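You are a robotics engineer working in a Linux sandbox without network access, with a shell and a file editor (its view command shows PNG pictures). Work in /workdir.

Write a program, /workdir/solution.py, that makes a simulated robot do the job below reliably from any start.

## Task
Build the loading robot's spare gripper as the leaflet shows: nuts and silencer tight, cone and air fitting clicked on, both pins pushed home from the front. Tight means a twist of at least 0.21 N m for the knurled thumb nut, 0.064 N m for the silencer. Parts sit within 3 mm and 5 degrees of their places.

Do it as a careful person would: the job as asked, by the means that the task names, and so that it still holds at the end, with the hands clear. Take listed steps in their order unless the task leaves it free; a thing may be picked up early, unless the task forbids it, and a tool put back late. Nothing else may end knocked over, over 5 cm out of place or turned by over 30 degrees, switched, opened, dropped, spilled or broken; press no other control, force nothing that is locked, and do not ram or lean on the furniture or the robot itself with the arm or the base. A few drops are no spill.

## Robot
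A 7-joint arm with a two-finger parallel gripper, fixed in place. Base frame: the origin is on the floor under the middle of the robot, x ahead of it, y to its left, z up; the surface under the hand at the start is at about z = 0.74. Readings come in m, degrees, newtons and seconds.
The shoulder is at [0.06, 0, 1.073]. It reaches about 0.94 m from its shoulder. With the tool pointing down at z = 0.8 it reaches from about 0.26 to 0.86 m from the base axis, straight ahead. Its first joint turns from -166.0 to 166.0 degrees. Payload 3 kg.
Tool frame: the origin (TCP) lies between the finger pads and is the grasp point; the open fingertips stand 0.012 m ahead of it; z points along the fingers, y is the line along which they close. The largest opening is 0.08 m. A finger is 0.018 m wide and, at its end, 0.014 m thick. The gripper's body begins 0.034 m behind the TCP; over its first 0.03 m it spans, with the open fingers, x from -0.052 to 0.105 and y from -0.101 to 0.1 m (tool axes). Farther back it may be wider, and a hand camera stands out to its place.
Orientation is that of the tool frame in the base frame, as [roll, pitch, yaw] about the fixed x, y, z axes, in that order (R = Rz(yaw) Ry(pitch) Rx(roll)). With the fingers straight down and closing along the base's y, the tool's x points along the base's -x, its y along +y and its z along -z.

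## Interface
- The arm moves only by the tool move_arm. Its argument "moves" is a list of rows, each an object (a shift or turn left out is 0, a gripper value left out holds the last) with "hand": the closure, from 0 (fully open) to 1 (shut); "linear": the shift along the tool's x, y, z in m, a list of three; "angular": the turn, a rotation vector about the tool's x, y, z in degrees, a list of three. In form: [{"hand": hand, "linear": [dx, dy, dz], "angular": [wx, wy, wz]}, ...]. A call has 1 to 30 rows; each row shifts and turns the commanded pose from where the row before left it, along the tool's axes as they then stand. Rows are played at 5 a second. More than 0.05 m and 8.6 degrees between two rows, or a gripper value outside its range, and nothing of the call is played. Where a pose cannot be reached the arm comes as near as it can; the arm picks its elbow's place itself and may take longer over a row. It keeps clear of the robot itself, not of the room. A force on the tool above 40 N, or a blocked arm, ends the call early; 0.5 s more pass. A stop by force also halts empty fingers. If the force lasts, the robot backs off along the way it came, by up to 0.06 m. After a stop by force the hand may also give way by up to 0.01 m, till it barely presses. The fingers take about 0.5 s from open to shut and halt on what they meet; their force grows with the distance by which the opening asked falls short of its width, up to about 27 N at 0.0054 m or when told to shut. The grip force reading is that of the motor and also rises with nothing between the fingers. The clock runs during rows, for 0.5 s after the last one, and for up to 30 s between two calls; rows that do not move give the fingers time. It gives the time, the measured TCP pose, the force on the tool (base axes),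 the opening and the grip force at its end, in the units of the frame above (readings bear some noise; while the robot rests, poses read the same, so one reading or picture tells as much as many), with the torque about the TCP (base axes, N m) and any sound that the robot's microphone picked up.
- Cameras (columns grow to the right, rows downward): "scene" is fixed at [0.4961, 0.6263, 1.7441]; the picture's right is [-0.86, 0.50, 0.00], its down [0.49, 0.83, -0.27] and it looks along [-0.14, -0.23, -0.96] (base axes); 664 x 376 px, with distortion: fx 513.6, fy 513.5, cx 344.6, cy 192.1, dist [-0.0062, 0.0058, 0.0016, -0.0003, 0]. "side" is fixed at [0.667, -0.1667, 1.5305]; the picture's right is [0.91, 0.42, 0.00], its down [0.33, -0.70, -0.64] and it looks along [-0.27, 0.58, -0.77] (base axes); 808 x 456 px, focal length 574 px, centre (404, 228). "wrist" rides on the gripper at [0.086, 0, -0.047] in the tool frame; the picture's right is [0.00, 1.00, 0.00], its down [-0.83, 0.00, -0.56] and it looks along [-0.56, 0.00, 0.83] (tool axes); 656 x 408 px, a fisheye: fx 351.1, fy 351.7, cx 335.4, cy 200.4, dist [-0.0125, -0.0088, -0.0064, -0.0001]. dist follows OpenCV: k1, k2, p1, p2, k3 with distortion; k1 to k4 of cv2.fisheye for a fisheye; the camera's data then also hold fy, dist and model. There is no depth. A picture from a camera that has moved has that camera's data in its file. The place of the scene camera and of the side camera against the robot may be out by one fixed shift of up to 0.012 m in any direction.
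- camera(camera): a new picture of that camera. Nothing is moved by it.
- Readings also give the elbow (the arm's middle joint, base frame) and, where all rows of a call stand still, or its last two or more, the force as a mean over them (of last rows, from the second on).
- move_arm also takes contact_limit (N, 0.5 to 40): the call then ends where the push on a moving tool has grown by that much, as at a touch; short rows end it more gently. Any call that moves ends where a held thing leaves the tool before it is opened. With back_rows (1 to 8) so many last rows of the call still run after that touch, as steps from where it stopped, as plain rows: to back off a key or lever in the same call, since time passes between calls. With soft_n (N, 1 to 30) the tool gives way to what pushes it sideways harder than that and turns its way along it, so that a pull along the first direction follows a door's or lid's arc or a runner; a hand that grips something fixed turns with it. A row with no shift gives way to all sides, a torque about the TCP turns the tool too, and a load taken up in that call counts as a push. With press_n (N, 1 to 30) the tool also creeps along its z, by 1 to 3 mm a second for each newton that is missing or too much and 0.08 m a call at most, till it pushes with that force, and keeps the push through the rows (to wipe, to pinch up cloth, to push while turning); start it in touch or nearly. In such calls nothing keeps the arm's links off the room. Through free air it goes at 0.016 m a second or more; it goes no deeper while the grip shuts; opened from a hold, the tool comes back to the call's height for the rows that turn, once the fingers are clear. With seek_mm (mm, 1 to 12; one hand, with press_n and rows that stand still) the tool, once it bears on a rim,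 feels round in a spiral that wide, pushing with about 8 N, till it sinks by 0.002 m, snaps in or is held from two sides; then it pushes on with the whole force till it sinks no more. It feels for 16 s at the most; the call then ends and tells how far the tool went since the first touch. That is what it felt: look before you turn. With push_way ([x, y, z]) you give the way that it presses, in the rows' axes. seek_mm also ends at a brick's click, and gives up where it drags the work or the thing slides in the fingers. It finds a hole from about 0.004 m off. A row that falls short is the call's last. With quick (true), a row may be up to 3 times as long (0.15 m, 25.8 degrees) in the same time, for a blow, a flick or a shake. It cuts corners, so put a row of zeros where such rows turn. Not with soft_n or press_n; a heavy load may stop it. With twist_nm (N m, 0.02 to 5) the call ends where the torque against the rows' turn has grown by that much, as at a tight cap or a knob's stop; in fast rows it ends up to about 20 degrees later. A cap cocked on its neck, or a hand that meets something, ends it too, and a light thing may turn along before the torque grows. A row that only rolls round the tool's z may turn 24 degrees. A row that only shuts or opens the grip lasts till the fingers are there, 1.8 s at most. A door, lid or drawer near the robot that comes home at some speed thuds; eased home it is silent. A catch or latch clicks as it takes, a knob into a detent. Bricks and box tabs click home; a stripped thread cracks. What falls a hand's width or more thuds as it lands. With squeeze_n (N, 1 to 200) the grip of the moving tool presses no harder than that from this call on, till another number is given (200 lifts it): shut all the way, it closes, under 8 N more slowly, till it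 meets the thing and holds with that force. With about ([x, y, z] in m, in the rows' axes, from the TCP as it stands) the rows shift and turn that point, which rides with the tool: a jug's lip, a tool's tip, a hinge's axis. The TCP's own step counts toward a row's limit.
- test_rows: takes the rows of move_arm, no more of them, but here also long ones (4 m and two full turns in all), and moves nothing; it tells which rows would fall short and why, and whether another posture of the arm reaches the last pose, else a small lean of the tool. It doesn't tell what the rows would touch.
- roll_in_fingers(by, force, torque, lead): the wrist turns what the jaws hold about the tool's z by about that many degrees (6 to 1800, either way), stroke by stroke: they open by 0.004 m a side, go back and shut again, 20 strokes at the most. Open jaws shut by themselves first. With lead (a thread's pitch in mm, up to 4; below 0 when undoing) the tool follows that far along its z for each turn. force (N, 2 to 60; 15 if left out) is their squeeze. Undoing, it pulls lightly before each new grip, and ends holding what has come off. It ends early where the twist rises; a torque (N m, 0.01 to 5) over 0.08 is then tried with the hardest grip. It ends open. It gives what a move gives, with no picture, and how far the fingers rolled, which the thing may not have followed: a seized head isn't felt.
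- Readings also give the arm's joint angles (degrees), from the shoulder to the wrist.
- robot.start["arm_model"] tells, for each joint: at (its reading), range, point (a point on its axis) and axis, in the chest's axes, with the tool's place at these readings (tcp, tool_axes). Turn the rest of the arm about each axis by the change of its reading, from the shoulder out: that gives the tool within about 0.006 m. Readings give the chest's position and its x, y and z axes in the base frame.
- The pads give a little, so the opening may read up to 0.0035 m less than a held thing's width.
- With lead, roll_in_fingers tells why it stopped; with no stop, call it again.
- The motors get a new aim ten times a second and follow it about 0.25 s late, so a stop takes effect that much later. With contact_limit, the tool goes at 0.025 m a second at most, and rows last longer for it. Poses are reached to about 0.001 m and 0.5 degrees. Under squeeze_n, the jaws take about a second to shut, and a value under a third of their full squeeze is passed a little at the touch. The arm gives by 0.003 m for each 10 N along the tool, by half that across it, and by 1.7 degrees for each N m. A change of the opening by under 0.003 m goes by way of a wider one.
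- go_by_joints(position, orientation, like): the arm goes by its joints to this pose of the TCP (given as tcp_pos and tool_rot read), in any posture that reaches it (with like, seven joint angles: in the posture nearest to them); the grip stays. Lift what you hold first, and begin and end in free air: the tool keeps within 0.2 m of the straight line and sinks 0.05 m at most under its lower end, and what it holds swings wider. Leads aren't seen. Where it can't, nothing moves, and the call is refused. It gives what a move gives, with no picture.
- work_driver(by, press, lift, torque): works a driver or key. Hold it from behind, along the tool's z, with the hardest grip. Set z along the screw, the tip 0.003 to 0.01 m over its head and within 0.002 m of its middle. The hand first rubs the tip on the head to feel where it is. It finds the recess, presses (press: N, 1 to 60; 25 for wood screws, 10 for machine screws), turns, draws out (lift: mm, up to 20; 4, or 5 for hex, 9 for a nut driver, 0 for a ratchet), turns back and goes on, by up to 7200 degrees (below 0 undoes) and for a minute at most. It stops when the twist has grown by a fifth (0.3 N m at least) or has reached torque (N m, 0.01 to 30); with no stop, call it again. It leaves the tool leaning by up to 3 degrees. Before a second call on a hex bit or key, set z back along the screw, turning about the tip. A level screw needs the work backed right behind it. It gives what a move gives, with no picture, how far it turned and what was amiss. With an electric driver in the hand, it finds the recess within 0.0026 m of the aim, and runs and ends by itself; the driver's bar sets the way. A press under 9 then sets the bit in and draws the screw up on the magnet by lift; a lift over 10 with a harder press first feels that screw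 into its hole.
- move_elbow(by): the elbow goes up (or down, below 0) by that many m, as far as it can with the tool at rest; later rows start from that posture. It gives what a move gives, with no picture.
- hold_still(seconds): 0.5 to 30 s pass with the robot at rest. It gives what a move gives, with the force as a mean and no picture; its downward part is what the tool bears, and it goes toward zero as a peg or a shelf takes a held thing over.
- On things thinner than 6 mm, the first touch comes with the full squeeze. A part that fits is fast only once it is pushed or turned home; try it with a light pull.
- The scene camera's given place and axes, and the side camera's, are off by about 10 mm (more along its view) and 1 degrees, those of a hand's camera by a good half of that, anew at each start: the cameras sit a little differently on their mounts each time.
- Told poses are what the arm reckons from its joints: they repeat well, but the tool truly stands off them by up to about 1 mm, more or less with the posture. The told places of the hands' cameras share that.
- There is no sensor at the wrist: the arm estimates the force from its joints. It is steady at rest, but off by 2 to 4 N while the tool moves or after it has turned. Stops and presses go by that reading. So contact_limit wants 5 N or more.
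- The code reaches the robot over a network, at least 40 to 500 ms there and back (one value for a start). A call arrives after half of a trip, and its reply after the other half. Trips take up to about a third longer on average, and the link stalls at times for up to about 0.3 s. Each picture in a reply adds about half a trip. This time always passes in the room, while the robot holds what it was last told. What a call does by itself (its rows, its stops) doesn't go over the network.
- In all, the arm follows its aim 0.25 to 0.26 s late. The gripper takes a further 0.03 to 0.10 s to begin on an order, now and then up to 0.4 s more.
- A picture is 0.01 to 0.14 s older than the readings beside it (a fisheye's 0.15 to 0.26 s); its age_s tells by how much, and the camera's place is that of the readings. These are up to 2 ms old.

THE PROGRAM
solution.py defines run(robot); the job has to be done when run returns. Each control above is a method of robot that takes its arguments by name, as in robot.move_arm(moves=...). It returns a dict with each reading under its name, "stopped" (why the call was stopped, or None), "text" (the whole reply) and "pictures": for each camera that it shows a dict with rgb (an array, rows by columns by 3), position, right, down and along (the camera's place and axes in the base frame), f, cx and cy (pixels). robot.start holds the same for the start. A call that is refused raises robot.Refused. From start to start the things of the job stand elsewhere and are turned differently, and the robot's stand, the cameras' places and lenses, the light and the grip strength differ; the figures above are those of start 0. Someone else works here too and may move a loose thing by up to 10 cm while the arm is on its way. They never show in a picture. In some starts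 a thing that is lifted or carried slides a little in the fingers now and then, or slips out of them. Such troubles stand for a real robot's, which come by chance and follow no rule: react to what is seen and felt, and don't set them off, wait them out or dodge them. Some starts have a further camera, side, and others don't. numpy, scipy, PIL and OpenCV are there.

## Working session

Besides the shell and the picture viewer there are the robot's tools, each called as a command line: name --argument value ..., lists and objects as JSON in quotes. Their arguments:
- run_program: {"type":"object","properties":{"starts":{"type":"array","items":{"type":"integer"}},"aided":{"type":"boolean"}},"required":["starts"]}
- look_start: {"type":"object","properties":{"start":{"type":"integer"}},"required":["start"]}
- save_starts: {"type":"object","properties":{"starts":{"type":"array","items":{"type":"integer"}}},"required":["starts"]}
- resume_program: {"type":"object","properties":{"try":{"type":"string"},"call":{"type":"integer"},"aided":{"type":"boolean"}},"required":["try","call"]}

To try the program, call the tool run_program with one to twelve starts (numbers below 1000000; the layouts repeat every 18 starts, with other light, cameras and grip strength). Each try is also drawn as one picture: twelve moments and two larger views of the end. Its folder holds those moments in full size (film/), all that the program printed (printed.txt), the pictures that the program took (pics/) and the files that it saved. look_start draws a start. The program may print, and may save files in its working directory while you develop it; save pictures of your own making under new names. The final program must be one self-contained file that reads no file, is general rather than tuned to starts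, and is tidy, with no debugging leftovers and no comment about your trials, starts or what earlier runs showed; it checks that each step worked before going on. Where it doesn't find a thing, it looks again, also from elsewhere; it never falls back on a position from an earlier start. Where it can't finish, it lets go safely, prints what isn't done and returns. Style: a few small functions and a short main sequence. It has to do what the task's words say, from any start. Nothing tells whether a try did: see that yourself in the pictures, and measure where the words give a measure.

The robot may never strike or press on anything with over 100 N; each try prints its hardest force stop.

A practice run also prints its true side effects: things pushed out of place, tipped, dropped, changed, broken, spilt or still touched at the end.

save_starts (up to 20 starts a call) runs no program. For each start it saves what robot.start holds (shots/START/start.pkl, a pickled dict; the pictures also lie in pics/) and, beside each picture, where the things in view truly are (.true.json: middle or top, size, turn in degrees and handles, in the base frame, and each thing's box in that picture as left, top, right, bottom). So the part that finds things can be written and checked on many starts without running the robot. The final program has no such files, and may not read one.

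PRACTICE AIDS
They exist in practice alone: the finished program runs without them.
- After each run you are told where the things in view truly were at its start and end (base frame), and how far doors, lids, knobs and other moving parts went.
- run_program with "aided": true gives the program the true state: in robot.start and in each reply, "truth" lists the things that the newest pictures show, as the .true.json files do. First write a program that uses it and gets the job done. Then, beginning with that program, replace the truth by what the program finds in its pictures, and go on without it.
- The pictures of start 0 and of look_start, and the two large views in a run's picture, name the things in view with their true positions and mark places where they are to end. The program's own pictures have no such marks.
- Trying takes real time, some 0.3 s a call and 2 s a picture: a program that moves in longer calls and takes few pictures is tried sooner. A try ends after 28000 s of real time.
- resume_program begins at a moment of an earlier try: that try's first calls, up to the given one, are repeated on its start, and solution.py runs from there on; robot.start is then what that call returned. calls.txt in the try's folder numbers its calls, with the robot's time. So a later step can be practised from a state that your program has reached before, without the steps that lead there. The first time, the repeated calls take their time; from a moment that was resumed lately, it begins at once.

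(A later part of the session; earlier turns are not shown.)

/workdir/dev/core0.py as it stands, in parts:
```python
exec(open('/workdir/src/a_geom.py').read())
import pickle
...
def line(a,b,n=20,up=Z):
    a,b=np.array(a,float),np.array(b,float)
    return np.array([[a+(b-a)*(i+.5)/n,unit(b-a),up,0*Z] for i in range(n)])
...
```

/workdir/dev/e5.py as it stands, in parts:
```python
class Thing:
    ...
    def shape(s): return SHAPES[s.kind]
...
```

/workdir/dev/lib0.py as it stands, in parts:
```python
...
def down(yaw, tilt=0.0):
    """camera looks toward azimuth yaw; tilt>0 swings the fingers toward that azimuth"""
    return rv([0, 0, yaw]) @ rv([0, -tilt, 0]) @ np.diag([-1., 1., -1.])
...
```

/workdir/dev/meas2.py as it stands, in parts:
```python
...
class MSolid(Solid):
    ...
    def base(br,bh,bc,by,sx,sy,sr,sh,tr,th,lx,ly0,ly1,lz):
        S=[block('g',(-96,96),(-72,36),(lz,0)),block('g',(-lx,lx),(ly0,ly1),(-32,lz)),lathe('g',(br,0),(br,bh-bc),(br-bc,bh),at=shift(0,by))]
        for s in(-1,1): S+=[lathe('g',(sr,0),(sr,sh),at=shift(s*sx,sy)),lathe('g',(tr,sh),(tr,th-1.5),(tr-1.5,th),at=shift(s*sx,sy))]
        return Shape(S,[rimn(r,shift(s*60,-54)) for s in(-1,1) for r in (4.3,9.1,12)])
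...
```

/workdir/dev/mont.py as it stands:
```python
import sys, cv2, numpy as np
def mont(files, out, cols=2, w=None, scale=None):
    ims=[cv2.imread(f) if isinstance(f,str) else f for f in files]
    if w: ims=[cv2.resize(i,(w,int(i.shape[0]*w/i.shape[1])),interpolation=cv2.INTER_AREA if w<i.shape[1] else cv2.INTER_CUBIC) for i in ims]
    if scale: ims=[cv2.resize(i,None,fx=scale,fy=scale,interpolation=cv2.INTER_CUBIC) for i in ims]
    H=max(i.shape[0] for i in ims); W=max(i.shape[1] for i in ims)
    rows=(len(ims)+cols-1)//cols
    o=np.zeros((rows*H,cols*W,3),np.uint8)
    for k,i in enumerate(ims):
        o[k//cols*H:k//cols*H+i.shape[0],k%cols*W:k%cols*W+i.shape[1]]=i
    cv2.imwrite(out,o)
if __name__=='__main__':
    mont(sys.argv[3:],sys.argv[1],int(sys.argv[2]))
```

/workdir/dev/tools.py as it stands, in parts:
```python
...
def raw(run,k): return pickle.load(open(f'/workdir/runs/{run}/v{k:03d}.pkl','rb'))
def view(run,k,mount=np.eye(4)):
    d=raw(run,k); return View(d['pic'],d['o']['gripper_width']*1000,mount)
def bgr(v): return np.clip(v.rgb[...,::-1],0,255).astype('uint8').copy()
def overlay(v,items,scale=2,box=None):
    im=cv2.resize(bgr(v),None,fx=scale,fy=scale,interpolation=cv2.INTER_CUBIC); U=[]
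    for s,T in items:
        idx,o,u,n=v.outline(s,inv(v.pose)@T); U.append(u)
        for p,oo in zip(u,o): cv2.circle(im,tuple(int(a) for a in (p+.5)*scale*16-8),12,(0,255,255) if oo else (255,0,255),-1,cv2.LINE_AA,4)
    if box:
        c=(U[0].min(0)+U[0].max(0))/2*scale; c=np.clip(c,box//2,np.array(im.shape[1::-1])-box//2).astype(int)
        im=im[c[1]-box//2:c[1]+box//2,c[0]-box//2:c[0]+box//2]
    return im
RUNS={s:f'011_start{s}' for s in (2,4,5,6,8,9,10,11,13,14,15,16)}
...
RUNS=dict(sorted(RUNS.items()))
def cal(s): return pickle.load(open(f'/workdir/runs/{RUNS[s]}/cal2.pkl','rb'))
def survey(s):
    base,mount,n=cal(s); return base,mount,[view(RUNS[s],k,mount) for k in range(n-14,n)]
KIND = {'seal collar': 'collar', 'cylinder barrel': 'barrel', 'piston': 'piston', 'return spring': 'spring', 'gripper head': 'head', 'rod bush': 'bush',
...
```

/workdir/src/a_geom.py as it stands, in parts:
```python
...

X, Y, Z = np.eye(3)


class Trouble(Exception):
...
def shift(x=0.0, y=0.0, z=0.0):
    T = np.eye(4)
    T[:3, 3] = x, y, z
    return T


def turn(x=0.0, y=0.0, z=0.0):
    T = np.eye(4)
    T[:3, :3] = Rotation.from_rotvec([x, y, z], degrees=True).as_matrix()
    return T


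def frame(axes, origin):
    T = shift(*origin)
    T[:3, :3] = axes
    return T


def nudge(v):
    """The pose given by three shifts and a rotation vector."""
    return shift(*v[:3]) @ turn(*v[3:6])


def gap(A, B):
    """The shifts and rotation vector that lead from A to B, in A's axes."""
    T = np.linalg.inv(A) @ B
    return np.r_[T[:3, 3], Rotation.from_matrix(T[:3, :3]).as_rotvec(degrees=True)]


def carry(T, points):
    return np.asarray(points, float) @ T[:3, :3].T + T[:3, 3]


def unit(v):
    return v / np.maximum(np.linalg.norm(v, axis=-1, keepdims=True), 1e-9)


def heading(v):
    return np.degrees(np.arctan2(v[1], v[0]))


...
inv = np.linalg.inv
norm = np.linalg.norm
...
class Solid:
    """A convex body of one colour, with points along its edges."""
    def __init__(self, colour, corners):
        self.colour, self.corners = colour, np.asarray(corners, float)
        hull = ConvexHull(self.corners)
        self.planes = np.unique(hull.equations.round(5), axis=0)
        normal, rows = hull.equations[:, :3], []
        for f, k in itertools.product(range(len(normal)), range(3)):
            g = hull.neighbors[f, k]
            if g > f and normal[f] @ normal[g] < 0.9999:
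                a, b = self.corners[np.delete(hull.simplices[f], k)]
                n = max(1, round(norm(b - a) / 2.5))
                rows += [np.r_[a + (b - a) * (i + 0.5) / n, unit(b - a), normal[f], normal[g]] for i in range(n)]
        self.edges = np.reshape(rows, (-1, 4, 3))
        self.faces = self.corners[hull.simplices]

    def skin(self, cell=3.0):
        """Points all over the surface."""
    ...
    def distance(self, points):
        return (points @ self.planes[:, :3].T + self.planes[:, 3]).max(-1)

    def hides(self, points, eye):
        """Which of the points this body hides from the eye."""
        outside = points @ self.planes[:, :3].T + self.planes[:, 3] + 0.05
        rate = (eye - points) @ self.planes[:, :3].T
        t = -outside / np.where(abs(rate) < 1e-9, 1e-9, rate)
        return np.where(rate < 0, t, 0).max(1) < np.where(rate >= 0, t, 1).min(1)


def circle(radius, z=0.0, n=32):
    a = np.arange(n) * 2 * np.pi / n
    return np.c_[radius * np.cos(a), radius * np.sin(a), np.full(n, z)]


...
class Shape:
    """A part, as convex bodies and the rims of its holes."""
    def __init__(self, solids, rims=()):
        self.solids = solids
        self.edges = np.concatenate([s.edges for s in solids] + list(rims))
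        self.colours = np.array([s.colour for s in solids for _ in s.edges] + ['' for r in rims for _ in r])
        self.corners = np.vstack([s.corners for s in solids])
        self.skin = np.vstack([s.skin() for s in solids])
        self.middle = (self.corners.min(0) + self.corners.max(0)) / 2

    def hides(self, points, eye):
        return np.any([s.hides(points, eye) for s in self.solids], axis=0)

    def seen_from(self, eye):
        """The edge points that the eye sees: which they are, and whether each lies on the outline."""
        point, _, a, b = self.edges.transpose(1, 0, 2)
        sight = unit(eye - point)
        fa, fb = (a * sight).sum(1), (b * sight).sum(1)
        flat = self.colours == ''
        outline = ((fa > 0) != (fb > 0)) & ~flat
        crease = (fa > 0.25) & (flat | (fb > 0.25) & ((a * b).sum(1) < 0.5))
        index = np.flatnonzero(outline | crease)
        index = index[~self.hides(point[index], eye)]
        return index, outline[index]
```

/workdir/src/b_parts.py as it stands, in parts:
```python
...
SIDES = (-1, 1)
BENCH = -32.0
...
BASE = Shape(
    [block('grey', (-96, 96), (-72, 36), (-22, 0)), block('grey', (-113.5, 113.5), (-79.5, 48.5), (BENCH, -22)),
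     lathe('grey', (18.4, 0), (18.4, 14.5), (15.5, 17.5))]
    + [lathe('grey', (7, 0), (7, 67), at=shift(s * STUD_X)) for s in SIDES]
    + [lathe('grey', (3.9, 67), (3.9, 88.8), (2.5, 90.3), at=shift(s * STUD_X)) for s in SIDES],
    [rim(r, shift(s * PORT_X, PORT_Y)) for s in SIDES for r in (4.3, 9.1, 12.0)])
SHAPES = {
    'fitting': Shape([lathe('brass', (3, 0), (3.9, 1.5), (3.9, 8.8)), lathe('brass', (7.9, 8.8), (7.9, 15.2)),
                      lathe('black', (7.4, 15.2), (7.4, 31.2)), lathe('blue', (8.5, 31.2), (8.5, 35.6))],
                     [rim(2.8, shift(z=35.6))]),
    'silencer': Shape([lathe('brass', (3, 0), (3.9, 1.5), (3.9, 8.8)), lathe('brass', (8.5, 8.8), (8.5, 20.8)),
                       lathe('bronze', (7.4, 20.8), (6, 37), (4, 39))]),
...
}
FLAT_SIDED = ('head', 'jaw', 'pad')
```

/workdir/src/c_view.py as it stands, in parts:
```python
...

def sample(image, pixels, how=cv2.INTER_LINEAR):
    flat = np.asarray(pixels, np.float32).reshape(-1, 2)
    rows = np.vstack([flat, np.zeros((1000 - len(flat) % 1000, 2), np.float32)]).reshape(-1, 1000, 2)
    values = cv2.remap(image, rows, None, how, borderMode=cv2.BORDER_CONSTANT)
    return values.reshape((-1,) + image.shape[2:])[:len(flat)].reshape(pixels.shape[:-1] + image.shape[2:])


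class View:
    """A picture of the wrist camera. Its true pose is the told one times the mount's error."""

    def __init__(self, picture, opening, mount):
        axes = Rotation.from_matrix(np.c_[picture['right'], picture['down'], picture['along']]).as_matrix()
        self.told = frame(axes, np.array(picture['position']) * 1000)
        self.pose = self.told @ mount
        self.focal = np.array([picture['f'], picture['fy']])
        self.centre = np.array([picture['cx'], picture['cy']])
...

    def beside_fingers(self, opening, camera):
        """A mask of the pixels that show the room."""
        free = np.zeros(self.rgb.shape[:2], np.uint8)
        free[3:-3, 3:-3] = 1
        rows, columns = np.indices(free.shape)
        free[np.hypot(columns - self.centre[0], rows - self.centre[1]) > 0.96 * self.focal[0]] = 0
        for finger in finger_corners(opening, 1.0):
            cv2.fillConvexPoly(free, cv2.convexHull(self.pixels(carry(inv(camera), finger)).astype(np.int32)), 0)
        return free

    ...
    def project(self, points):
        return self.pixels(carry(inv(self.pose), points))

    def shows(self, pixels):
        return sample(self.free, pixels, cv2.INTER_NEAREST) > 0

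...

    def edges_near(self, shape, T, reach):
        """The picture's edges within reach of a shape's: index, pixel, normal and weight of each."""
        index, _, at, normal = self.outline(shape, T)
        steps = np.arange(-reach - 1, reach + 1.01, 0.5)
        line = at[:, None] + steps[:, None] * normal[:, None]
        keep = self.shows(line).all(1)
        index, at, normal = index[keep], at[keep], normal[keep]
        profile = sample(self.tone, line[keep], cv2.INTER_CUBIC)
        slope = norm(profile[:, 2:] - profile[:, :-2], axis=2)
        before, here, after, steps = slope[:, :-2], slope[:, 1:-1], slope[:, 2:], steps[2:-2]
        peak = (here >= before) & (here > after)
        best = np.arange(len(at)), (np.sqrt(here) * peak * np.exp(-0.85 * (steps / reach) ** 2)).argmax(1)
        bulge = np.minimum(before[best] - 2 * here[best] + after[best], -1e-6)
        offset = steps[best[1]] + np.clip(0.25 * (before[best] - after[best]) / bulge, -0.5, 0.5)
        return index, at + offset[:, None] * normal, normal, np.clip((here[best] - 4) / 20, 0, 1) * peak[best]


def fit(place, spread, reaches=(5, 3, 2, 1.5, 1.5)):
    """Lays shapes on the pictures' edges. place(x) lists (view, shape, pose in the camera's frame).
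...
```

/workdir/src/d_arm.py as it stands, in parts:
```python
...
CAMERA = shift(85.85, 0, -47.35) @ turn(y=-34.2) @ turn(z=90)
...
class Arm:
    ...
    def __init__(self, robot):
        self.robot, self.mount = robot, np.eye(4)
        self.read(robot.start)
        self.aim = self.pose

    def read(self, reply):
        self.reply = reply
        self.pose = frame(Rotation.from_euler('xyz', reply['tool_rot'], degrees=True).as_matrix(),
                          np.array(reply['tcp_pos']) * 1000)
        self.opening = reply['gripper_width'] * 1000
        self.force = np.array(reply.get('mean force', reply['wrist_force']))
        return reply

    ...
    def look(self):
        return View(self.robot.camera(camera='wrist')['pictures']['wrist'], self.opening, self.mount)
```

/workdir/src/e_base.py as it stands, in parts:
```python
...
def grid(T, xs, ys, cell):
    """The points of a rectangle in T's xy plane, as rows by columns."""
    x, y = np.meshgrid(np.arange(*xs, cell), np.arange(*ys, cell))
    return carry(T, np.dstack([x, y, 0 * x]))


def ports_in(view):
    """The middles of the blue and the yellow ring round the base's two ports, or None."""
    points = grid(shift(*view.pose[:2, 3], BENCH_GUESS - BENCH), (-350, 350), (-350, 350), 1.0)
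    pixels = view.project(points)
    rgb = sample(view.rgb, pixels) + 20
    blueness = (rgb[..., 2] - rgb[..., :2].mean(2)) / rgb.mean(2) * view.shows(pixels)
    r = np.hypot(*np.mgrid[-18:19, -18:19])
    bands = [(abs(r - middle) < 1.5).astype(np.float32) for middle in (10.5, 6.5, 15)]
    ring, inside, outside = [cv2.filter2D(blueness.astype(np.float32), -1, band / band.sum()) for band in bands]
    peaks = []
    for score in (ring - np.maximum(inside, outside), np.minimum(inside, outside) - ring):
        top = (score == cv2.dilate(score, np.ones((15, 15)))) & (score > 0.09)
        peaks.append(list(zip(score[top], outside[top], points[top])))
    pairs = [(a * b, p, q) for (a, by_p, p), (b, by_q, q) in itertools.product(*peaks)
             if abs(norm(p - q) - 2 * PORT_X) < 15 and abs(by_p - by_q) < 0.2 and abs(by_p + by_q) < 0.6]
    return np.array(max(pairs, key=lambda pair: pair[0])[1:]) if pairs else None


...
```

View /tmp/m.png

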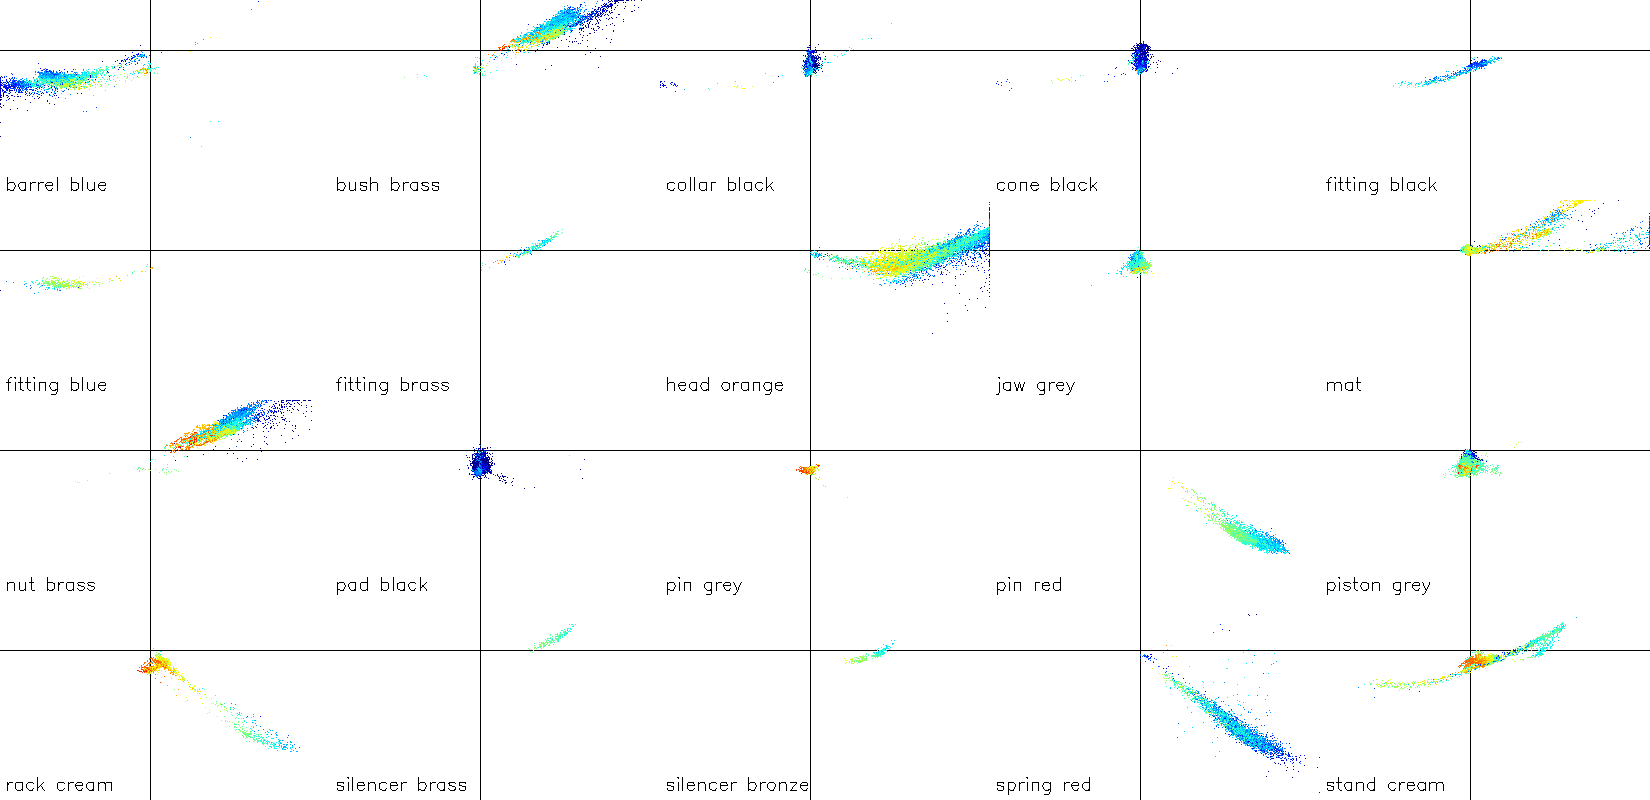

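```bash
cd /workdir; cat dev/leaf.py | head -30; python3 - <<'E'
s=open('src/c_view.py').read()
a=s.index('class View:'); b=s.index('    def beside_fingers')
s=s[:a]+'''def ramp(x, low, high):
    return np.clip((x - low) / (high - low), 0, 1)


def stains_of(rgb, mat):
    """For each of COLOURS, how much each pixel has it. Hues and brightness are measured against the bench's mat."""
    r, g, b = np.moveaxis(np.log((rgb + 8) / (mat + 8), dtype=np.float32), 2, 0)
    warmth, pallor, light = r - b, (r + b) / 2 - g, (r + g + b) / 3
    warm, ruddy, plain = ramp(warmth, 0.32, 0.5), ramp(pallor, 0.22, 0.36), ramp(abs(warmth), 0.45, 0.25)
    yellowish, pale = ramp(pallor + 0.2 * warmth, 0.18, 0.1), ramp(pallor, 0.025, 0.06) * plain
    maps = {'blue': ramp(-warmth, 0.25, 0.55),
            'red': warm * ruddy,
            'brass': warm * yellowish,
            'bronze': warm * (1 - ruddy) * ramp(warmth, 1.2, 1.0),
            'orange': ramp(warmth, 0.55, 0.85) * (1 - ruddy) * (1 - yellowish),
            'black': plain * ramp(light, -0.4, -0.7),
            'grey': pale * ramp(warmth, 0.11, 0.05) * ramp(light, -1.05, -0.8),
            'cream': pale * ramp(warmth, 0.05, 0.11) * ramp(light, -0.7, -0.45),
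            'mat': ramp(pallor, 0.06, 0.025) * ramp(abs(warmth), 0.2, 0.1) * ramp(light, -0.9, -0.6)}
    return np.array([255 * maps[colour] for colour in COLOURS], np.uint8)


class View:
    """A picture of the wrist camera. Its true pose is the told one times the mount's error."""

    def __init__(self, picture, opening, mount, mat):
        self.picture, self.opening = picture, opening
        axes = Rotation.from_matrix(np.c_[picture['right'], picture['down'], picture['along']]).as_matrix()
        self.told = frame(axes, np.array(picture['position']) * 1000)
        self.pose = self.told @ mount
        self.focal = np.array([picture['f'], picture['fy']])
        self.centre = np.array([picture['cx'], picture['cy']])
        self.bend = np.r_[picture['dist'][::-1], 1]
        rgb = cv2.GaussianBlur(picture['rgb'].astype(np.float32), (0, 0), 0.6)
        self.tone = 2 * rgb - rgb.mean(2, keepdims=True)
        self.stains = stains_of(cv2.GaussianBlur(rgb, (0, 0), 0.6), mat)
        self.free = self.beside_fingers(opening, CAMERA @ mount)
        self.screens = []

'''+s[b:]
s=s.replace("free = np.zeros(self.rgb.shape[:2], np.uint8)","free = np.zeros(self.tone.shape[:2], np.uint8)")
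a=s.index('    def shows(self'); b=s.index('    def edges_near')
s=s[:a]+'''    def cells(self, pixels):
        """The row and column of each pixel."""
        return tuple(np.clip(pixels[..., 1 - k] + 0.5, 0, self.free.shape[k] - 1).astype(int) for k in (0, 1))

    def shows(self, pixels):
        return self.free[self.cells(pixels)] > 0

    def stain(self, colour, points):
        """How much each point has the colour (an index into COLOURS), and whether it is in sight."""
        cells = self.cells(self.project(points))
        return self.stains[(colour,) + cells] / 255, self.free[cells] > 0

    def edges_of(self, shape, T):
        """The edge points in sight of a shape posed at T in the camera's frame, and whether each is on its outline."""
        index, outer = shape.seen_from(inv(T)[:3, 3])
        for screen in self.screens:
            into = inv(screen.pose) @ self.pose
            keep = ~screen.shape.hides(carry(into @ T, shape.edges[index, 0]), into[:3, 3])
            index, outer = index[keep], outer[keep]
        return index, outer

    def outline(self, shape, T):
        """The same as indices, pixels and normals."""
        index, _ = self.edges_of(shape, T)
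        point, tangent = shape.edges[index, 0], shape.edges[index, 1]
        at = self.pixels(carry(T, point))
        along = unit(self.pixels(carry(T, point + 0.1 * tangent)) - at)
        return index, at, np.c_[-along[:, 1], along[:, 0]]

'''+s[b:]
s=s.replace("index, _, at, normal = self.outline(shape, T)","index, at, normal = self.outline(shape, T)")
s=s.replace('''def sample(image, pixels, how=cv2.INTER_LINEAR):''','''def sample(image, pixels):''').replace("cv2.remap(image, rows, None, how,","cv2.remap(image, rows, None, cv2.INTER_CUBIC,").replace("sample(self.tone, line[keep], cv2.INTER_CUBIC)","sample(self.tone, line[keep])")
s+='''

def colour_match(views, shape, T, offsets=np.zeros((1, 3)), band=1.6):
    """For each offset of a shape from T: how much of its colour lies just inside its outline, and just outside."""
    inside, outside, count = np.zeros((3, len(offsets)))
    for view in views:
        eye = (inv(T) @ view.pose)[:3, 3]
        index, outer = view.edges_of(shape, inv(view.pose) @ T)
        index = index[outer][::1 + outer.sum() // 50]
        point, tangent, a, b = shape.edges[index].transpose(1, 0, 2)
        out = band * unit(np.cross(tangent, point - eye))
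        out *= np.sign((out * (a + b)).sum(1, keepdims=True))
        keep = ~shape.hides(eye + 3 * (point + out - eye), eye)
        (within, seen), (without, clear) = [
            view.stain(shape.colours[index[keep]], carry(T, (point + s * out)[keep]) + offsets[:, None]) for s in SIDES]
        seen &= clear
        inside, outside, count = inside + (within * seen).sum(1), outside + (without * seen).sum(1), count + seen.sum(1)
    return inside / (count + 3), outside / (count + 3)
'''
open('src/c_view.py','w').write(s)

s=open('src/a_geom.py').read()
s=s.replace('''X, Y, Z = np.eye(3)
''','''X, Y, Z = np.eye(3)
COLOURS = ('', 'blue', 'red', 'brass', 'bronze', 'orange', 'black', 'grey', 'cream', 'mat')
''')
s=s.replace("""np.array([s.colour for s in solids for _ in s.edges] + ['' for r in rims for _ in r])""","""np.array([COLOURS.index(s.colour) for s in solids for _ in s.edges] + [0 for r in rims for _ in r])""")
s=s.replace("flat = self.colours == ''","flat = self.colours == 0")
s=s.replace("""        self.faces = self.corners[hull.simplices]
""","""        self.faces, self.volume = self.corners[hull.simplices], hull.volume
""")
open('src/a_geom.py','w').write(s)
s=open('src/c_view.py').read()
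s=s.replace("    maps = {'blue'","    maps = {'': 0 * light,\n            'blue'"); open('src/c_view.py','w').write(s)
s=open('src/e_base.py').read()
s=s.replace("rgb = sample(view.rgb, pixels) + 20","rgb = view.picture['rgb'][view.cells(pixels)] + 20.0")
s+='''

def mat_colour(views, base):
    points = grid(base @ shift(z=BENCH), (-420, 420), (-200, 120), 6.0).reshape(-1, 3)
    rgb = np.vstack([view.picture['rgb'][view.cells(pixels[view.shows(pixels)])] + 0.0
                     for view in views for pixels in [view.project(points)]])
    greenness = (rgb[:, 1] + 8) / (rgb[:, ::2].max(1) + 8)
    return np.median(rgb[greenness > np.percentile(greenness, 40)], axis=0)
'''
open('src/e_base.py','w').write(s)
s=open('src/d_arm.py').read()
s=s.replace("self.robot, self.mount = robot, np.eye(4)","self.robot, self.mount, self.mat = robot, np.eye(4), np.array([120.0, 135.0, 115.0])")
s=s.replace("self.opening, self.mount)","self.opening, self.mount, self.mat)")
open('src/d_arm.py','w').write(s)
s=open('dev/tools.py').read()
s=s.replace("def view(run,k,mount=np.eye(4)):","def view(run,k,mount=np.eye(4),mat=np.array([120.,135,115])):").replace("*1000,mount)","*1000,mount,mat)")
s=s.replace("np.clip(v.rgb[...,::-1],0,255).astype('uint8').copy()","v.picture['rgb'][...,::-1].astype('uint8').copy()")
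s=s.replace("idx,o,u,n=v.outline(s,inv(v.pose)@T);","idx,u,n=v.outline(s,inv(v.pose)@T); o=v.edges_of(s,inv(v.pose)@T)[1];")
s=s.replace("base,mount,n=cal(s); return base,mount,[view(RUNS[s],k,mount) for k in range(n-14,n)]","base,mount,n=cal(s); V=[view(RUNS[s],k,mount) for k in range(n-14,n)]; mat=mat_colour(V,base); return base,mount,[View(v.picture,v.opening,mount,mat) for v in V]")
open('dev/tools.py','w').write(s)
E
cat > /tmp/t12.py <<'E'
exec(open('dev/tools.py').read())
PAL=np.array([(0,0,0),(255,60,0),(0,0,255),(0,220,255),(0,0,0),(0,120,255),(255,0,255),(170,170,170),(255,255,200),(0,70,0)],float)
ims=[]
for s,ks in ((4,(8,)),(14,(7,)),(9,(10,)),(3,(8,)),(17,(12,)),(10,(7,))):
    b,m,V=survey(s); print(mat_colour(V,b))
    for k in ks: ims+=[np.clip(np.einsum('chw,ck->hwk',V[k].stains/255,PAL),0,255).astype('uint8')]
mont(ims,'/tmp/m.png',2,scale=1.1)
E
python3 /tmp/t12.py
```

```text
import pickle, cv2, numpy as np, glob
def proj(p,X):
    d=X-np.array(p['position']); c=np.stack([d@p['right'],d@p['down'],d@p['along']],-1)
    r=np.hypot(c[...,0],c[...,1]); th=np.arctan2(r,c[...,2]); k=p['dist']; t2=th*th
    td=th*(1+t2*(k[0]+t2*(k[1]+t2*(k[2]+t2*k[3]))))/np.maximum(r,1e-9)
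    return p['cx']+p['f']*c[...,0]*td, p['cy']+p['fy']*c[...,1]*td
c=np.array([0.65,0.605,0.866]); right=np.array([0.707,-0.707,0]); up=np.array([0.39,0.39,0.835])
for j,v in enumerate((0.07,0,-0.075)):
  out=[]
  for i,u in enumerate((-0.15,-0.05,0.05,0.15)):
    p=pickle.load(open(f'runs/002_start0/leaf_{j}_{i}.pkl','rb'))['pic']
    U,V=np.meshgrid(np.linspace(-0.085,0.085,850),np.linspace(0.07,-0.05,600))
    X=c+(U+u)[...,None]*right+(V+v)[...,None]*up
    x,y=proj(p,X)
    out.append(cv2.remap(p['rgb'][...,::-1],x.astype('f'),y.astype('f'),cv2.INTER_CUBIC))
  cv2.imwrite(f'dev/leaf{j}.png',np.vstack([np.hstack(out[:2]),np.hstack(out[2:])]))
[114. 131. 106.]
[ 97. 120. 108.]
[117. 135. 115.]
[122. 128. 106.]
[155. 166. 138.]
[130. 155. 146.]
```

View /tmp/m.png

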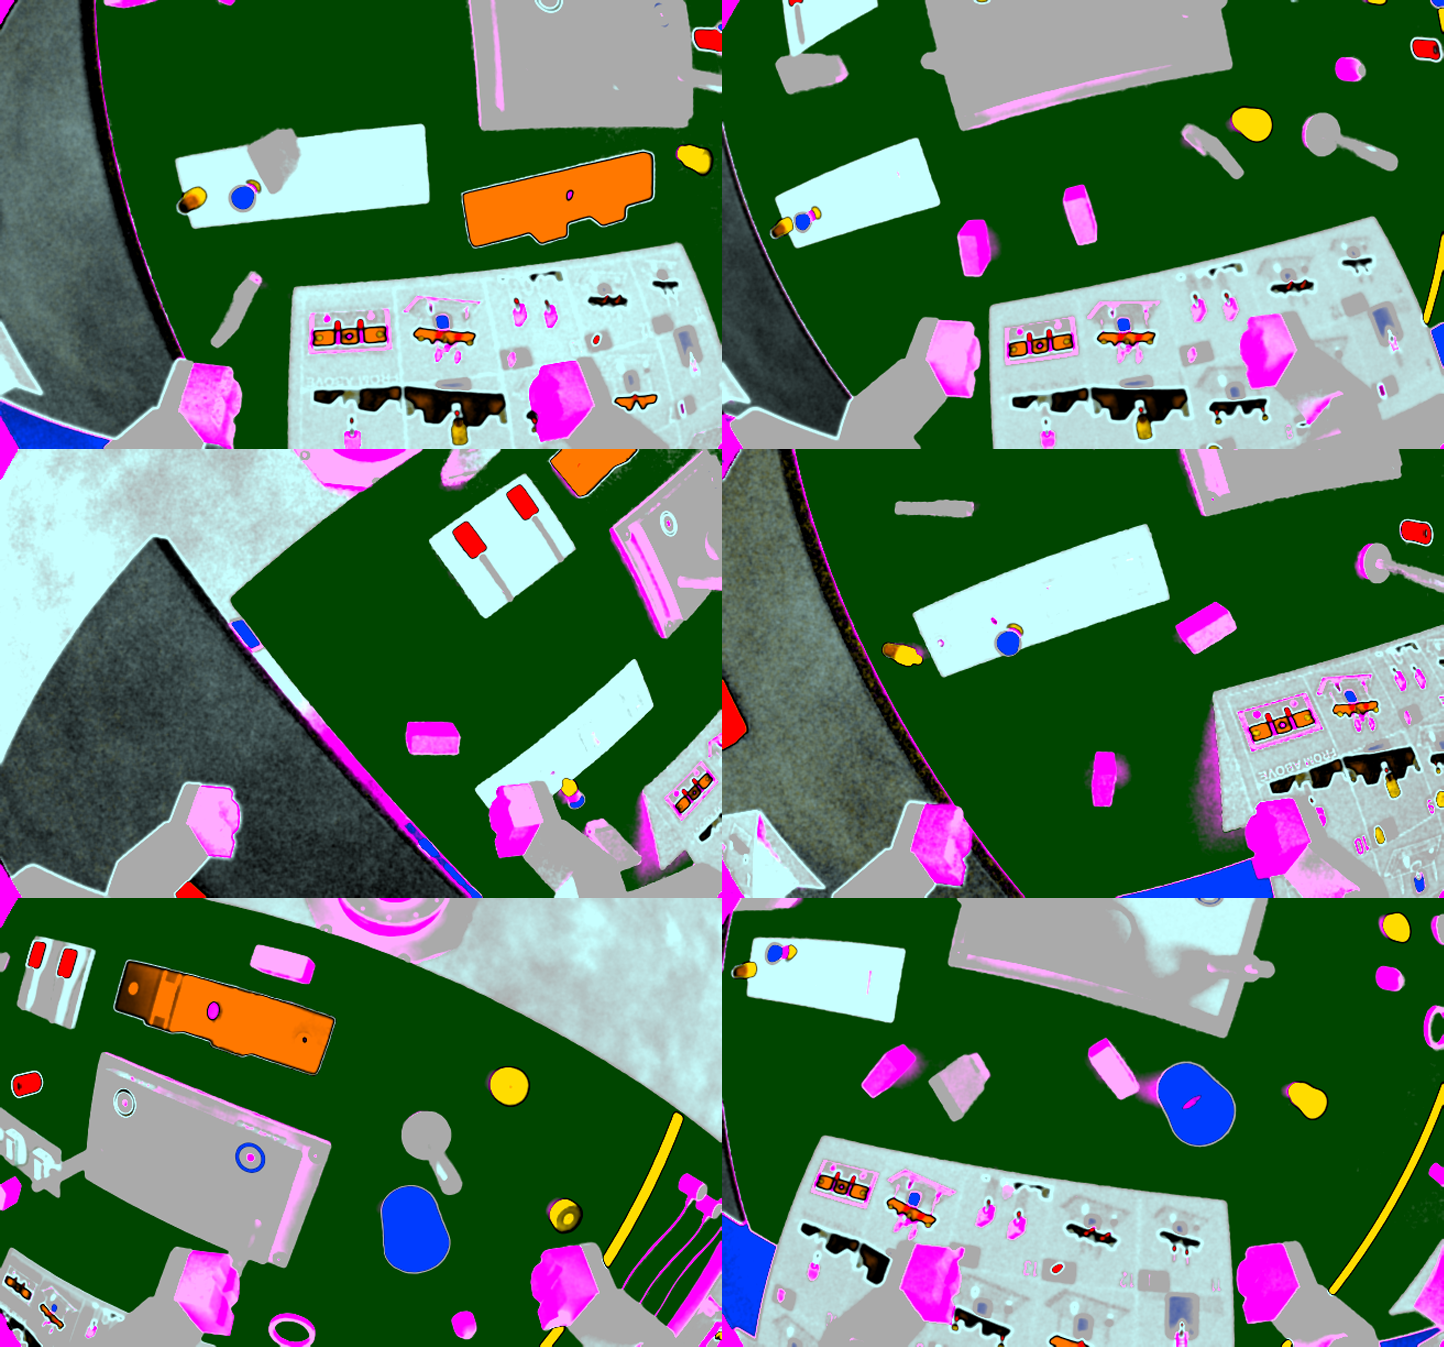

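```bash
cd /workdir; python3 - <<'E'
s=open('src/c_view.py').read()
s=s.replace("'orange': ramp(warmth, 0.55, 0.85) * (1 - ruddy) * (1 - yellowish),","'orange': ramp(warmth, 0.45, 0.7) * (1 - ruddy) * (1 - yellowish),")
s=s.replace("'black': plain * ramp(light, -0.4, -0.7),","'black': np.maximum(pale * ramp(light, -0.35, -0.65), plain * ramp(light, -0.8, -1.1)),")
s=s.replace("""            'mat': ramp(pallor, 0.06, 0.025) * ramp(abs(warmth), 0.2, 0.1) * ramp(light, -0.9, -0.6)}""","""            'paper': pale * ramp(light, -0.7, -0.45)}""")
open('src/c_view.py','w').write(s)
s=open('src/a_geom.py').read()
s=s.replace("'cream', 'mat')","'cream', 'paper')")
open('src/a_geom.py','w').write(s)
s=open('src/b_parts.py').read()
s=s.replace("""}
FLAT_SIDED = ('head', 'jaw', 'pad')""","""    'leaflet': Shape([Solid('paper', [(sx * 210, y + 0.55 * up, 0.835 * up)
                                      for sx in SIDES for y in (0, 3) for up in (0, 300)])]),
    'base': BASE,
}
KIT = dict(fitting=1, silencer=1, collar=1, barrel=1, piston=1, spring=1, head=1, nut=2, bush=1, cone=1,
           jaw=2, pin=2, pad=2)
FLAT_SIDED = ('head', 'jaw', 'pad')
EITHER_END_UP = ('collar', 'barrel', 'spring')


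class Thing:
    def __init__(self, kind, pose, score=1.0):
        self.kind, self.shape, self.pose, self.score = kind, SHAPES[kind], pose, score

    @property
    def middle(self):
        return carry(self.pose, self.shape.middle)

    def overlaps(self, other):
        points = carry(inv(other.pose) @ self.pose, self.shape.skin[::3])
        return np.mean(np.min([solid.distance(points) for solid in other.shape.solids], axis=0) < 1) > 0.15""")
open('src/b_parts.py','w').write(s)
E
cat > src/f_find.py <<'E'


# ---------------------------------------------------------------- finding the parts

def rests(kind):
    """The poses in which a part can rest on a level surface, the upright one first."""
    shape = SHAPES[kind]
    mass = np.average([s.corners.mean(0) for s in shape.solids], 0, [s.volume for s in shape.solids])
    planes = ConvexHull(shape.corners).equations
    feet = mass - (planes @ np.r_[mass, 1])[:, None] * planes[:, :3]
    poses = {}
    for *down, height in planes[(feet @ planes[:, :3].T + planes[:, 3]).max(1) < 0.01]:
        axes = Rotation.align_vectors([-Z], [down])[0].as_matrix()
        poses[round(down[2], 1), round(abs(down[0])) if kind in FLAT_SIDED else 0] = frame(axes, -height * Z)
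    return [poses[key] for key in sorted(poses) if key[0] < 1 or kind not in EITHER_END_UP + ('pad',)]


def key_solid(kind):
    """The piece of a part that is easiest to spot."""
    return min(SHAPES[kind].solids, key=lambda solid: (COLOURS.index(solid.colour), -solid.volume))


def support(points, fixtures, floor):
    """The height of the bench, or of the plate that lies on it, under each point."""
    height = np.full(len(points), floor)
    for fixture in fixtures:
        plate = fixture.shape.solids[0]
        over = plate.distance(carry(inv(fixture.pose), points) * [1, 1, 0] + plate.corners.mean(0) * Z) < 0
        height[over] = carry(fixture.pose, plate.corners)[:, 2].max()
    return height


def patches(views, colours, points):
    """For each colour, the groups of bench points over which most pictures show it."""
    best = np.zeros((len(colours),) + points.shape[:2])
    for height in (5, 13, 24, 38):
        votes, count = np.zeros_like(best), 0.3
        for view in views:
            cells = view.cells(view.project(points + height * Z))
            seen = view.free[cells] * (norm(points - view.pose[:3, 3], axis=2) < 520)
            votes += [view.stains[COLOURS.index(colour)][cells] / 255 * seen for colour in colours]
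            count = count + seen
        best = np.maximum(best, votes / count * (count > 2))
    for colour, share in zip(colours, best):
        for contour in cv2.findContours(np.uint8(share > 0.55), cv2.RETR_EXTERNAL, cv2.CHAIN_APPROX_NONE)[0]:
            area = cv2.drawContours(np.zeros(share.shape, np.uint8), [contour], 0, 1, -1)
            if 4 <= area.sum() < 3000:
                yield colour, points[cv2.dilate(area, np.ones((3, 3))) > 0]


def best_views(views, point, count=4):
    """A few pictures that show a point from near by, and from different sides."""
    left, chosen = [view for view in views if view.shows(view.project(point))], []

    def cost(view):
        sight = view.pose[:3, 3] - point
        alike = max([unit(sight) @ unit(other.pose[:3, 3] - point) for other in chosen], default=0)
        return norm(sight) + 150 * max(alike, 0) ** 8 + 100 * (not view.shows(view.project(point + circle(35))).all())

    while left and len(chosen) < count:
        chosen.append(min(left, key=cost))
        left.remove(chosen[-1])
    return chosen


def best_fit(views, kind, poses, spots, band):
    """The thing whose colours match best among the poses, each moved to each of the spots."""
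    middle, best = spots.mean(0), Thing(kind, poses[0], -1)
    for pose in poses:
        score = np.subtract(*colour_match(views, SHAPES[kind], shift(*middle) @ pose, spots - middle, band))
        if score.max() > best.score:
            best = Thing(kind, shift(*spots[score.argmax()]) @ pose, score.max())
    return best


def refined(views, thing, spread, reaches=(5, 3, 2, 1.5)):
    """The thing laid on the pictures' edges, with a score for how well edges and colours agree."""
    middle = thing.middle

    def pose(x):
        return shift(*middle) @ nudge(x) @ shift(*-middle) @ thing.pose

    x, share = fit(lambda x: [(view, thing.shape, inv(view.pose) @ pose(x)) for view in views], spread, reaches)
    return Thing(thing.kind, pose(x), (share + np.subtract(*colour_match(views, thing.shape, pose(x)))[0]) / 2)


def stands(thing):
    return abs(thing.pose[2, 2]) > 0.97


def at_rest(views, thing, floor):
    """A resting thing refined, as far as its support leaves it free."""
    on_bench = stands(thing) and carry(thing.pose, thing.shape.corners)[:, 2].min() < floor + 1
    lean = 0.02 if stands(thing) else 2.5
    return refined(views, thing, [4, 4, 0.1 if on_bench else 1.5, lean, lean, 5])


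def guesses(views, kind, spots):
    """For each way that a part can rest, its likeliest pose with its key solid over one of the spots."""
    size = np.ptp(SHAPES[kind].corners, axis=0).max()
    band = np.clip(size / 25, 2.2, 8)
    spots = spots[np.unique((spots / (1.3 * band)).round(), axis=0, return_index=True)[1]]
    for rest in rests(kind):
        rest = shift(*-carry(rest, key_solid(kind).corners.mean(0))[:2]) @ rest
        upright = abs(rest[2, 2]) > 0.97
        turns = 1 if upright and kind not in FLAT_SIDED else 180 if upright else 360
        yaws = np.arange(0, turns, min(200 * band / size, 20))
        yield best_fit(views, kind, [turn(z=yaw) @ rest for yaw in yaws], spots, band)


def find_parts(views, wanted, points, fixtures, floor, known=()):
    """The parts on the bench points that match best: of each kind, as many as are wanted at the most."""
    found = []
    for colour, spots in patches(views, sorted({key_solid(kind).colour for kind in wanted}), points):
        spots[:, 2] = support(spots, fixtures, floor)
        near_by = best_views(views, spots.mean(0) + 15 * Z)
        rough = [thing for kind in wanted if key_solid(kind).colour == colour
                 for thing in guesses(near_by[:3], kind, spots)]
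        best = max(thing.score for thing in rough)
        found += [at_rest(near_by, thing, floor) for thing in rough if thing.score > max(best - 0.25, 0.3)]
    parts = []
    for thing in sorted(found, key=lambda thing: -thing.score - 0.03 * (thing.pose[2, 2] > 0.97)):
        free = not any(thing.overlaps(other) for other in parts + list(known))
        if free and thing.score > 0.5 and sum(part.kind == thing.kind for part in parts) < wanted[thing.kind]:
            parts.append(thing)
    return parts


def find_fixture(views, kind, base, xs, ys, floor):
    """A rack or the leaflet, which stand roughly square to the base within the given part of its frame."""
    poses = [turn(z=heading(base[:3, 0]) + yaw) for yaw in range(-20, 21, 5)]
    spots = grid(base @ shift(z=BENCH), xs, ys, 12.0).reshape(-1, 3)
    thing = best_fit(views, kind, poses, spots, 9)
    poses = [turn(z=heading(thing.pose[:3, 0]) + yaw) for yaw in range(-4, 5)]
    thing = best_fit(views, kind, poses, grid(thing.pose, (-15, 16), (-15, 16), 3.0).reshape(-1, 3), 3)
    return at_rest(views, thing, floor)
E
cat > /tmp/t13.py <<'E'
exec(open('dev/tools.py').read())
for k in KIT: print(k,[r[2].round(2).tolist() for r in rests(k)])
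for s in RUNS:
    b,m,V=survey(s); t0=time.time(); floor=b[2,3]+BENCH
    F=[find_fixture(V[5:],k,b,xs,ys,floor) for k,xs,ys in (('stand',(180,350),(0,150)),('rack',(140,300),(-200,-50)),('leaflet',(-200,200),(80,340)))]
    print(s,[(gap(b,t.pose)[[0,1,5]].round(1).tolist(),round(float(t.score),2)) for t in F],round(time.time()-t0,1))
E
python3 /tmp/t13.py
```

```text
fitting [[0.0, 0.0, 1.0, 0.0], [0.63, 0.77, 0.03, 7.62], [-0.0, 0.0, -1.0, 35.6]]
silencer [[0.0, 0.0, 1.0, 0.0], [-0.29, -0.95, -0.15, 11.52], [-0.0, 0.0, -1.0, 39.0]]
collar [[0.0, 0.0, 1.0, -0.0], [-0.1, -1.0, 0.0, 25.18]]
barrel [[0.0, 0.0, 1.0, -0.0], [-0.1, -1.0, 0.0, 23.29]]
piston [[0.0, 0.0, 1.0, -0.0], [0.87, -0.47, -0.13, 19.98], [-0.0, 0.0, -1.0, 112.0]]
spring [[0.0, 0.0, 1.0, -0.8], [-0.1, -1.0, 0.0, 10.15]]
head [[0.0, 0.0, 1.0, 0.0], [-0.0, -1.0, 0.0, 22.0], [-1.0, 0.0, 0.0, 96.2], [-0.0, 0.0, -1.0, 36.0]]
nut [[0.0, 0.0, 1.0, 0.0], [-0.77, -0.23, 0.6, 7.18], [-0.1, -1.0, 0.0, 14.33], [-0.0, 0.0, -1.0, 20.6]]
bush [[0.0, 0.0, 1.0, -0.0], [0.47, -0.88, 0.0, 12.24], [-0.0, 0.0, -1.0, 37.4]]
cone [[0.0, 0.0, 1.0, -0.0], [0.47, 0.88, 0.0, 12.44], [0.52, 0.63, -0.57, 20.05], [-0.0, 0.0, -1.0, 27.6]]
jaw [[0.0, 0.0, 1.0, -0.5], [0.0, 1.0, 0.0, 15.8], [-1.0, 0.0, -0.03, 6.54], [-0.0, 0.0, -1.0, 85.2]]
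pin [[0.0, 0.0, 1.0, -0.0], [0.96, 0.29, 0.0, 7.66], [-0.0, 0.0, -1.0, 74.4]]
pad [[0.0, 0.0, 1.0, 0.0], [-0.0, -1.0, 0.0, 20.4], [1.0, 0.0, 0.0, 8.4]]
0 [([264.9, 75.0, -0.0], 0.57), ([221.2, -127.0, -0.0], 0.58), ([26.8, 247.8, -0.4], 0.65)] 1.3
1 [([264.2, 75.3, 0.1], 0.65), ([219.3, -127.1, 0.1], 0.6), ([36.4, 224.7, -2.3], 0.6)] 1.3
2 [([265.2, 75.1, -0.0], 0.8), ([221.5, -126.9, 0.0], 0.72), ([56.4, 235.8, -7.7], 0.64)] 1.3
3 [([264.5, 75.1, 0.1], 0.78), ([221.0, -127.1, 0.1], 0.68), ([-68.7, 222.3, -4.9], 0.65)] 1.3
4 [([265.1, 74.9, -0.0], 0.74), ([221.5, -127.1, -0.0], 0.69), ([72.7, 182.3, -1.1], 0.48)] 1.3
5 [([265.2, 75.1, -0.0], 0.76), ([220.8, -127.1, -0.0], 0.69), ([-24.0, 234.7, -9.4], 0.32)] 1.3
6 [([264.5, 74.6, -0.1], 0.74), ([220.7, -127.4, -0.0], 0.68), ([77.5, 209.5, 13.6], 0.64)] 1.4
7 [([264.7, 75.2, 0.0], 0.73), ([220.1, -127.0, 0.0], 0.7), ([-117.7, 234.7, -7.4], 0.44)] 1.4
8 [([265.2, 75.1, 0.1], 0.65), ([220.0, -126.9, 0.1], 0.55), ([23.9, 217.5, -10.3], 0.58)] 1.3
9 [([265.2, 75.1, 0.0], 0.86), ([220.7, -127.1, 0.0], 0.75), ([-0.5, 209.8, -2.1], 0.57)] 1.3
10 [([264.9, 74.8, 0.0], 0.83), ([219.6, -127.2, -0.0], 0.72), ([22.8, 222.0, 5.8], 0.51)] 1.3
11 [([264.7, 75.5, 0.1], 0.79), ([219.4, -126.8, 0.1], 0.72), ([-97.2, 249.9, -4.1], 0.56)] 1.3
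12 [([264.7, 74.9, -0.0], 0.84), ([220.4, -127.1, -0.0], 0.72), ([-88.7, 116.9, -0.5], 0.44)] 1.3
13 [([265.2, 74.9, -0.0], 0.81), ([221.6, -126.9, -0.0], 0.68), ([-17.5, 217.7, 10.5], 0.52)] 1.3
14 [([265.2, 74.9, -0.0], 0.79), ([219.1, -127.3, 0.0], 0.67), ([-56.2, 225.6, -0.5], 0.54)] 1.3
15 [([264.3, 75.1, 0.1], 0.68), ([219.3, -126.9, 0.0], 0.66), ([25.5, 245.6, -5.0], 0.61)] 1.3
16 [([265.0, 75.3, 0.0], 0.79), ([220.7, -126.8, -0.0], 0.69), ([134.8, 237.5, 7.4], 0.49)] 1.4
17 [([264.8, 75.0, 0.1], 0.54), ([220.8, -126.9, -0.1], 0.59), ([81.3, 234.0, 9.1], 0.66)] 1.3
```

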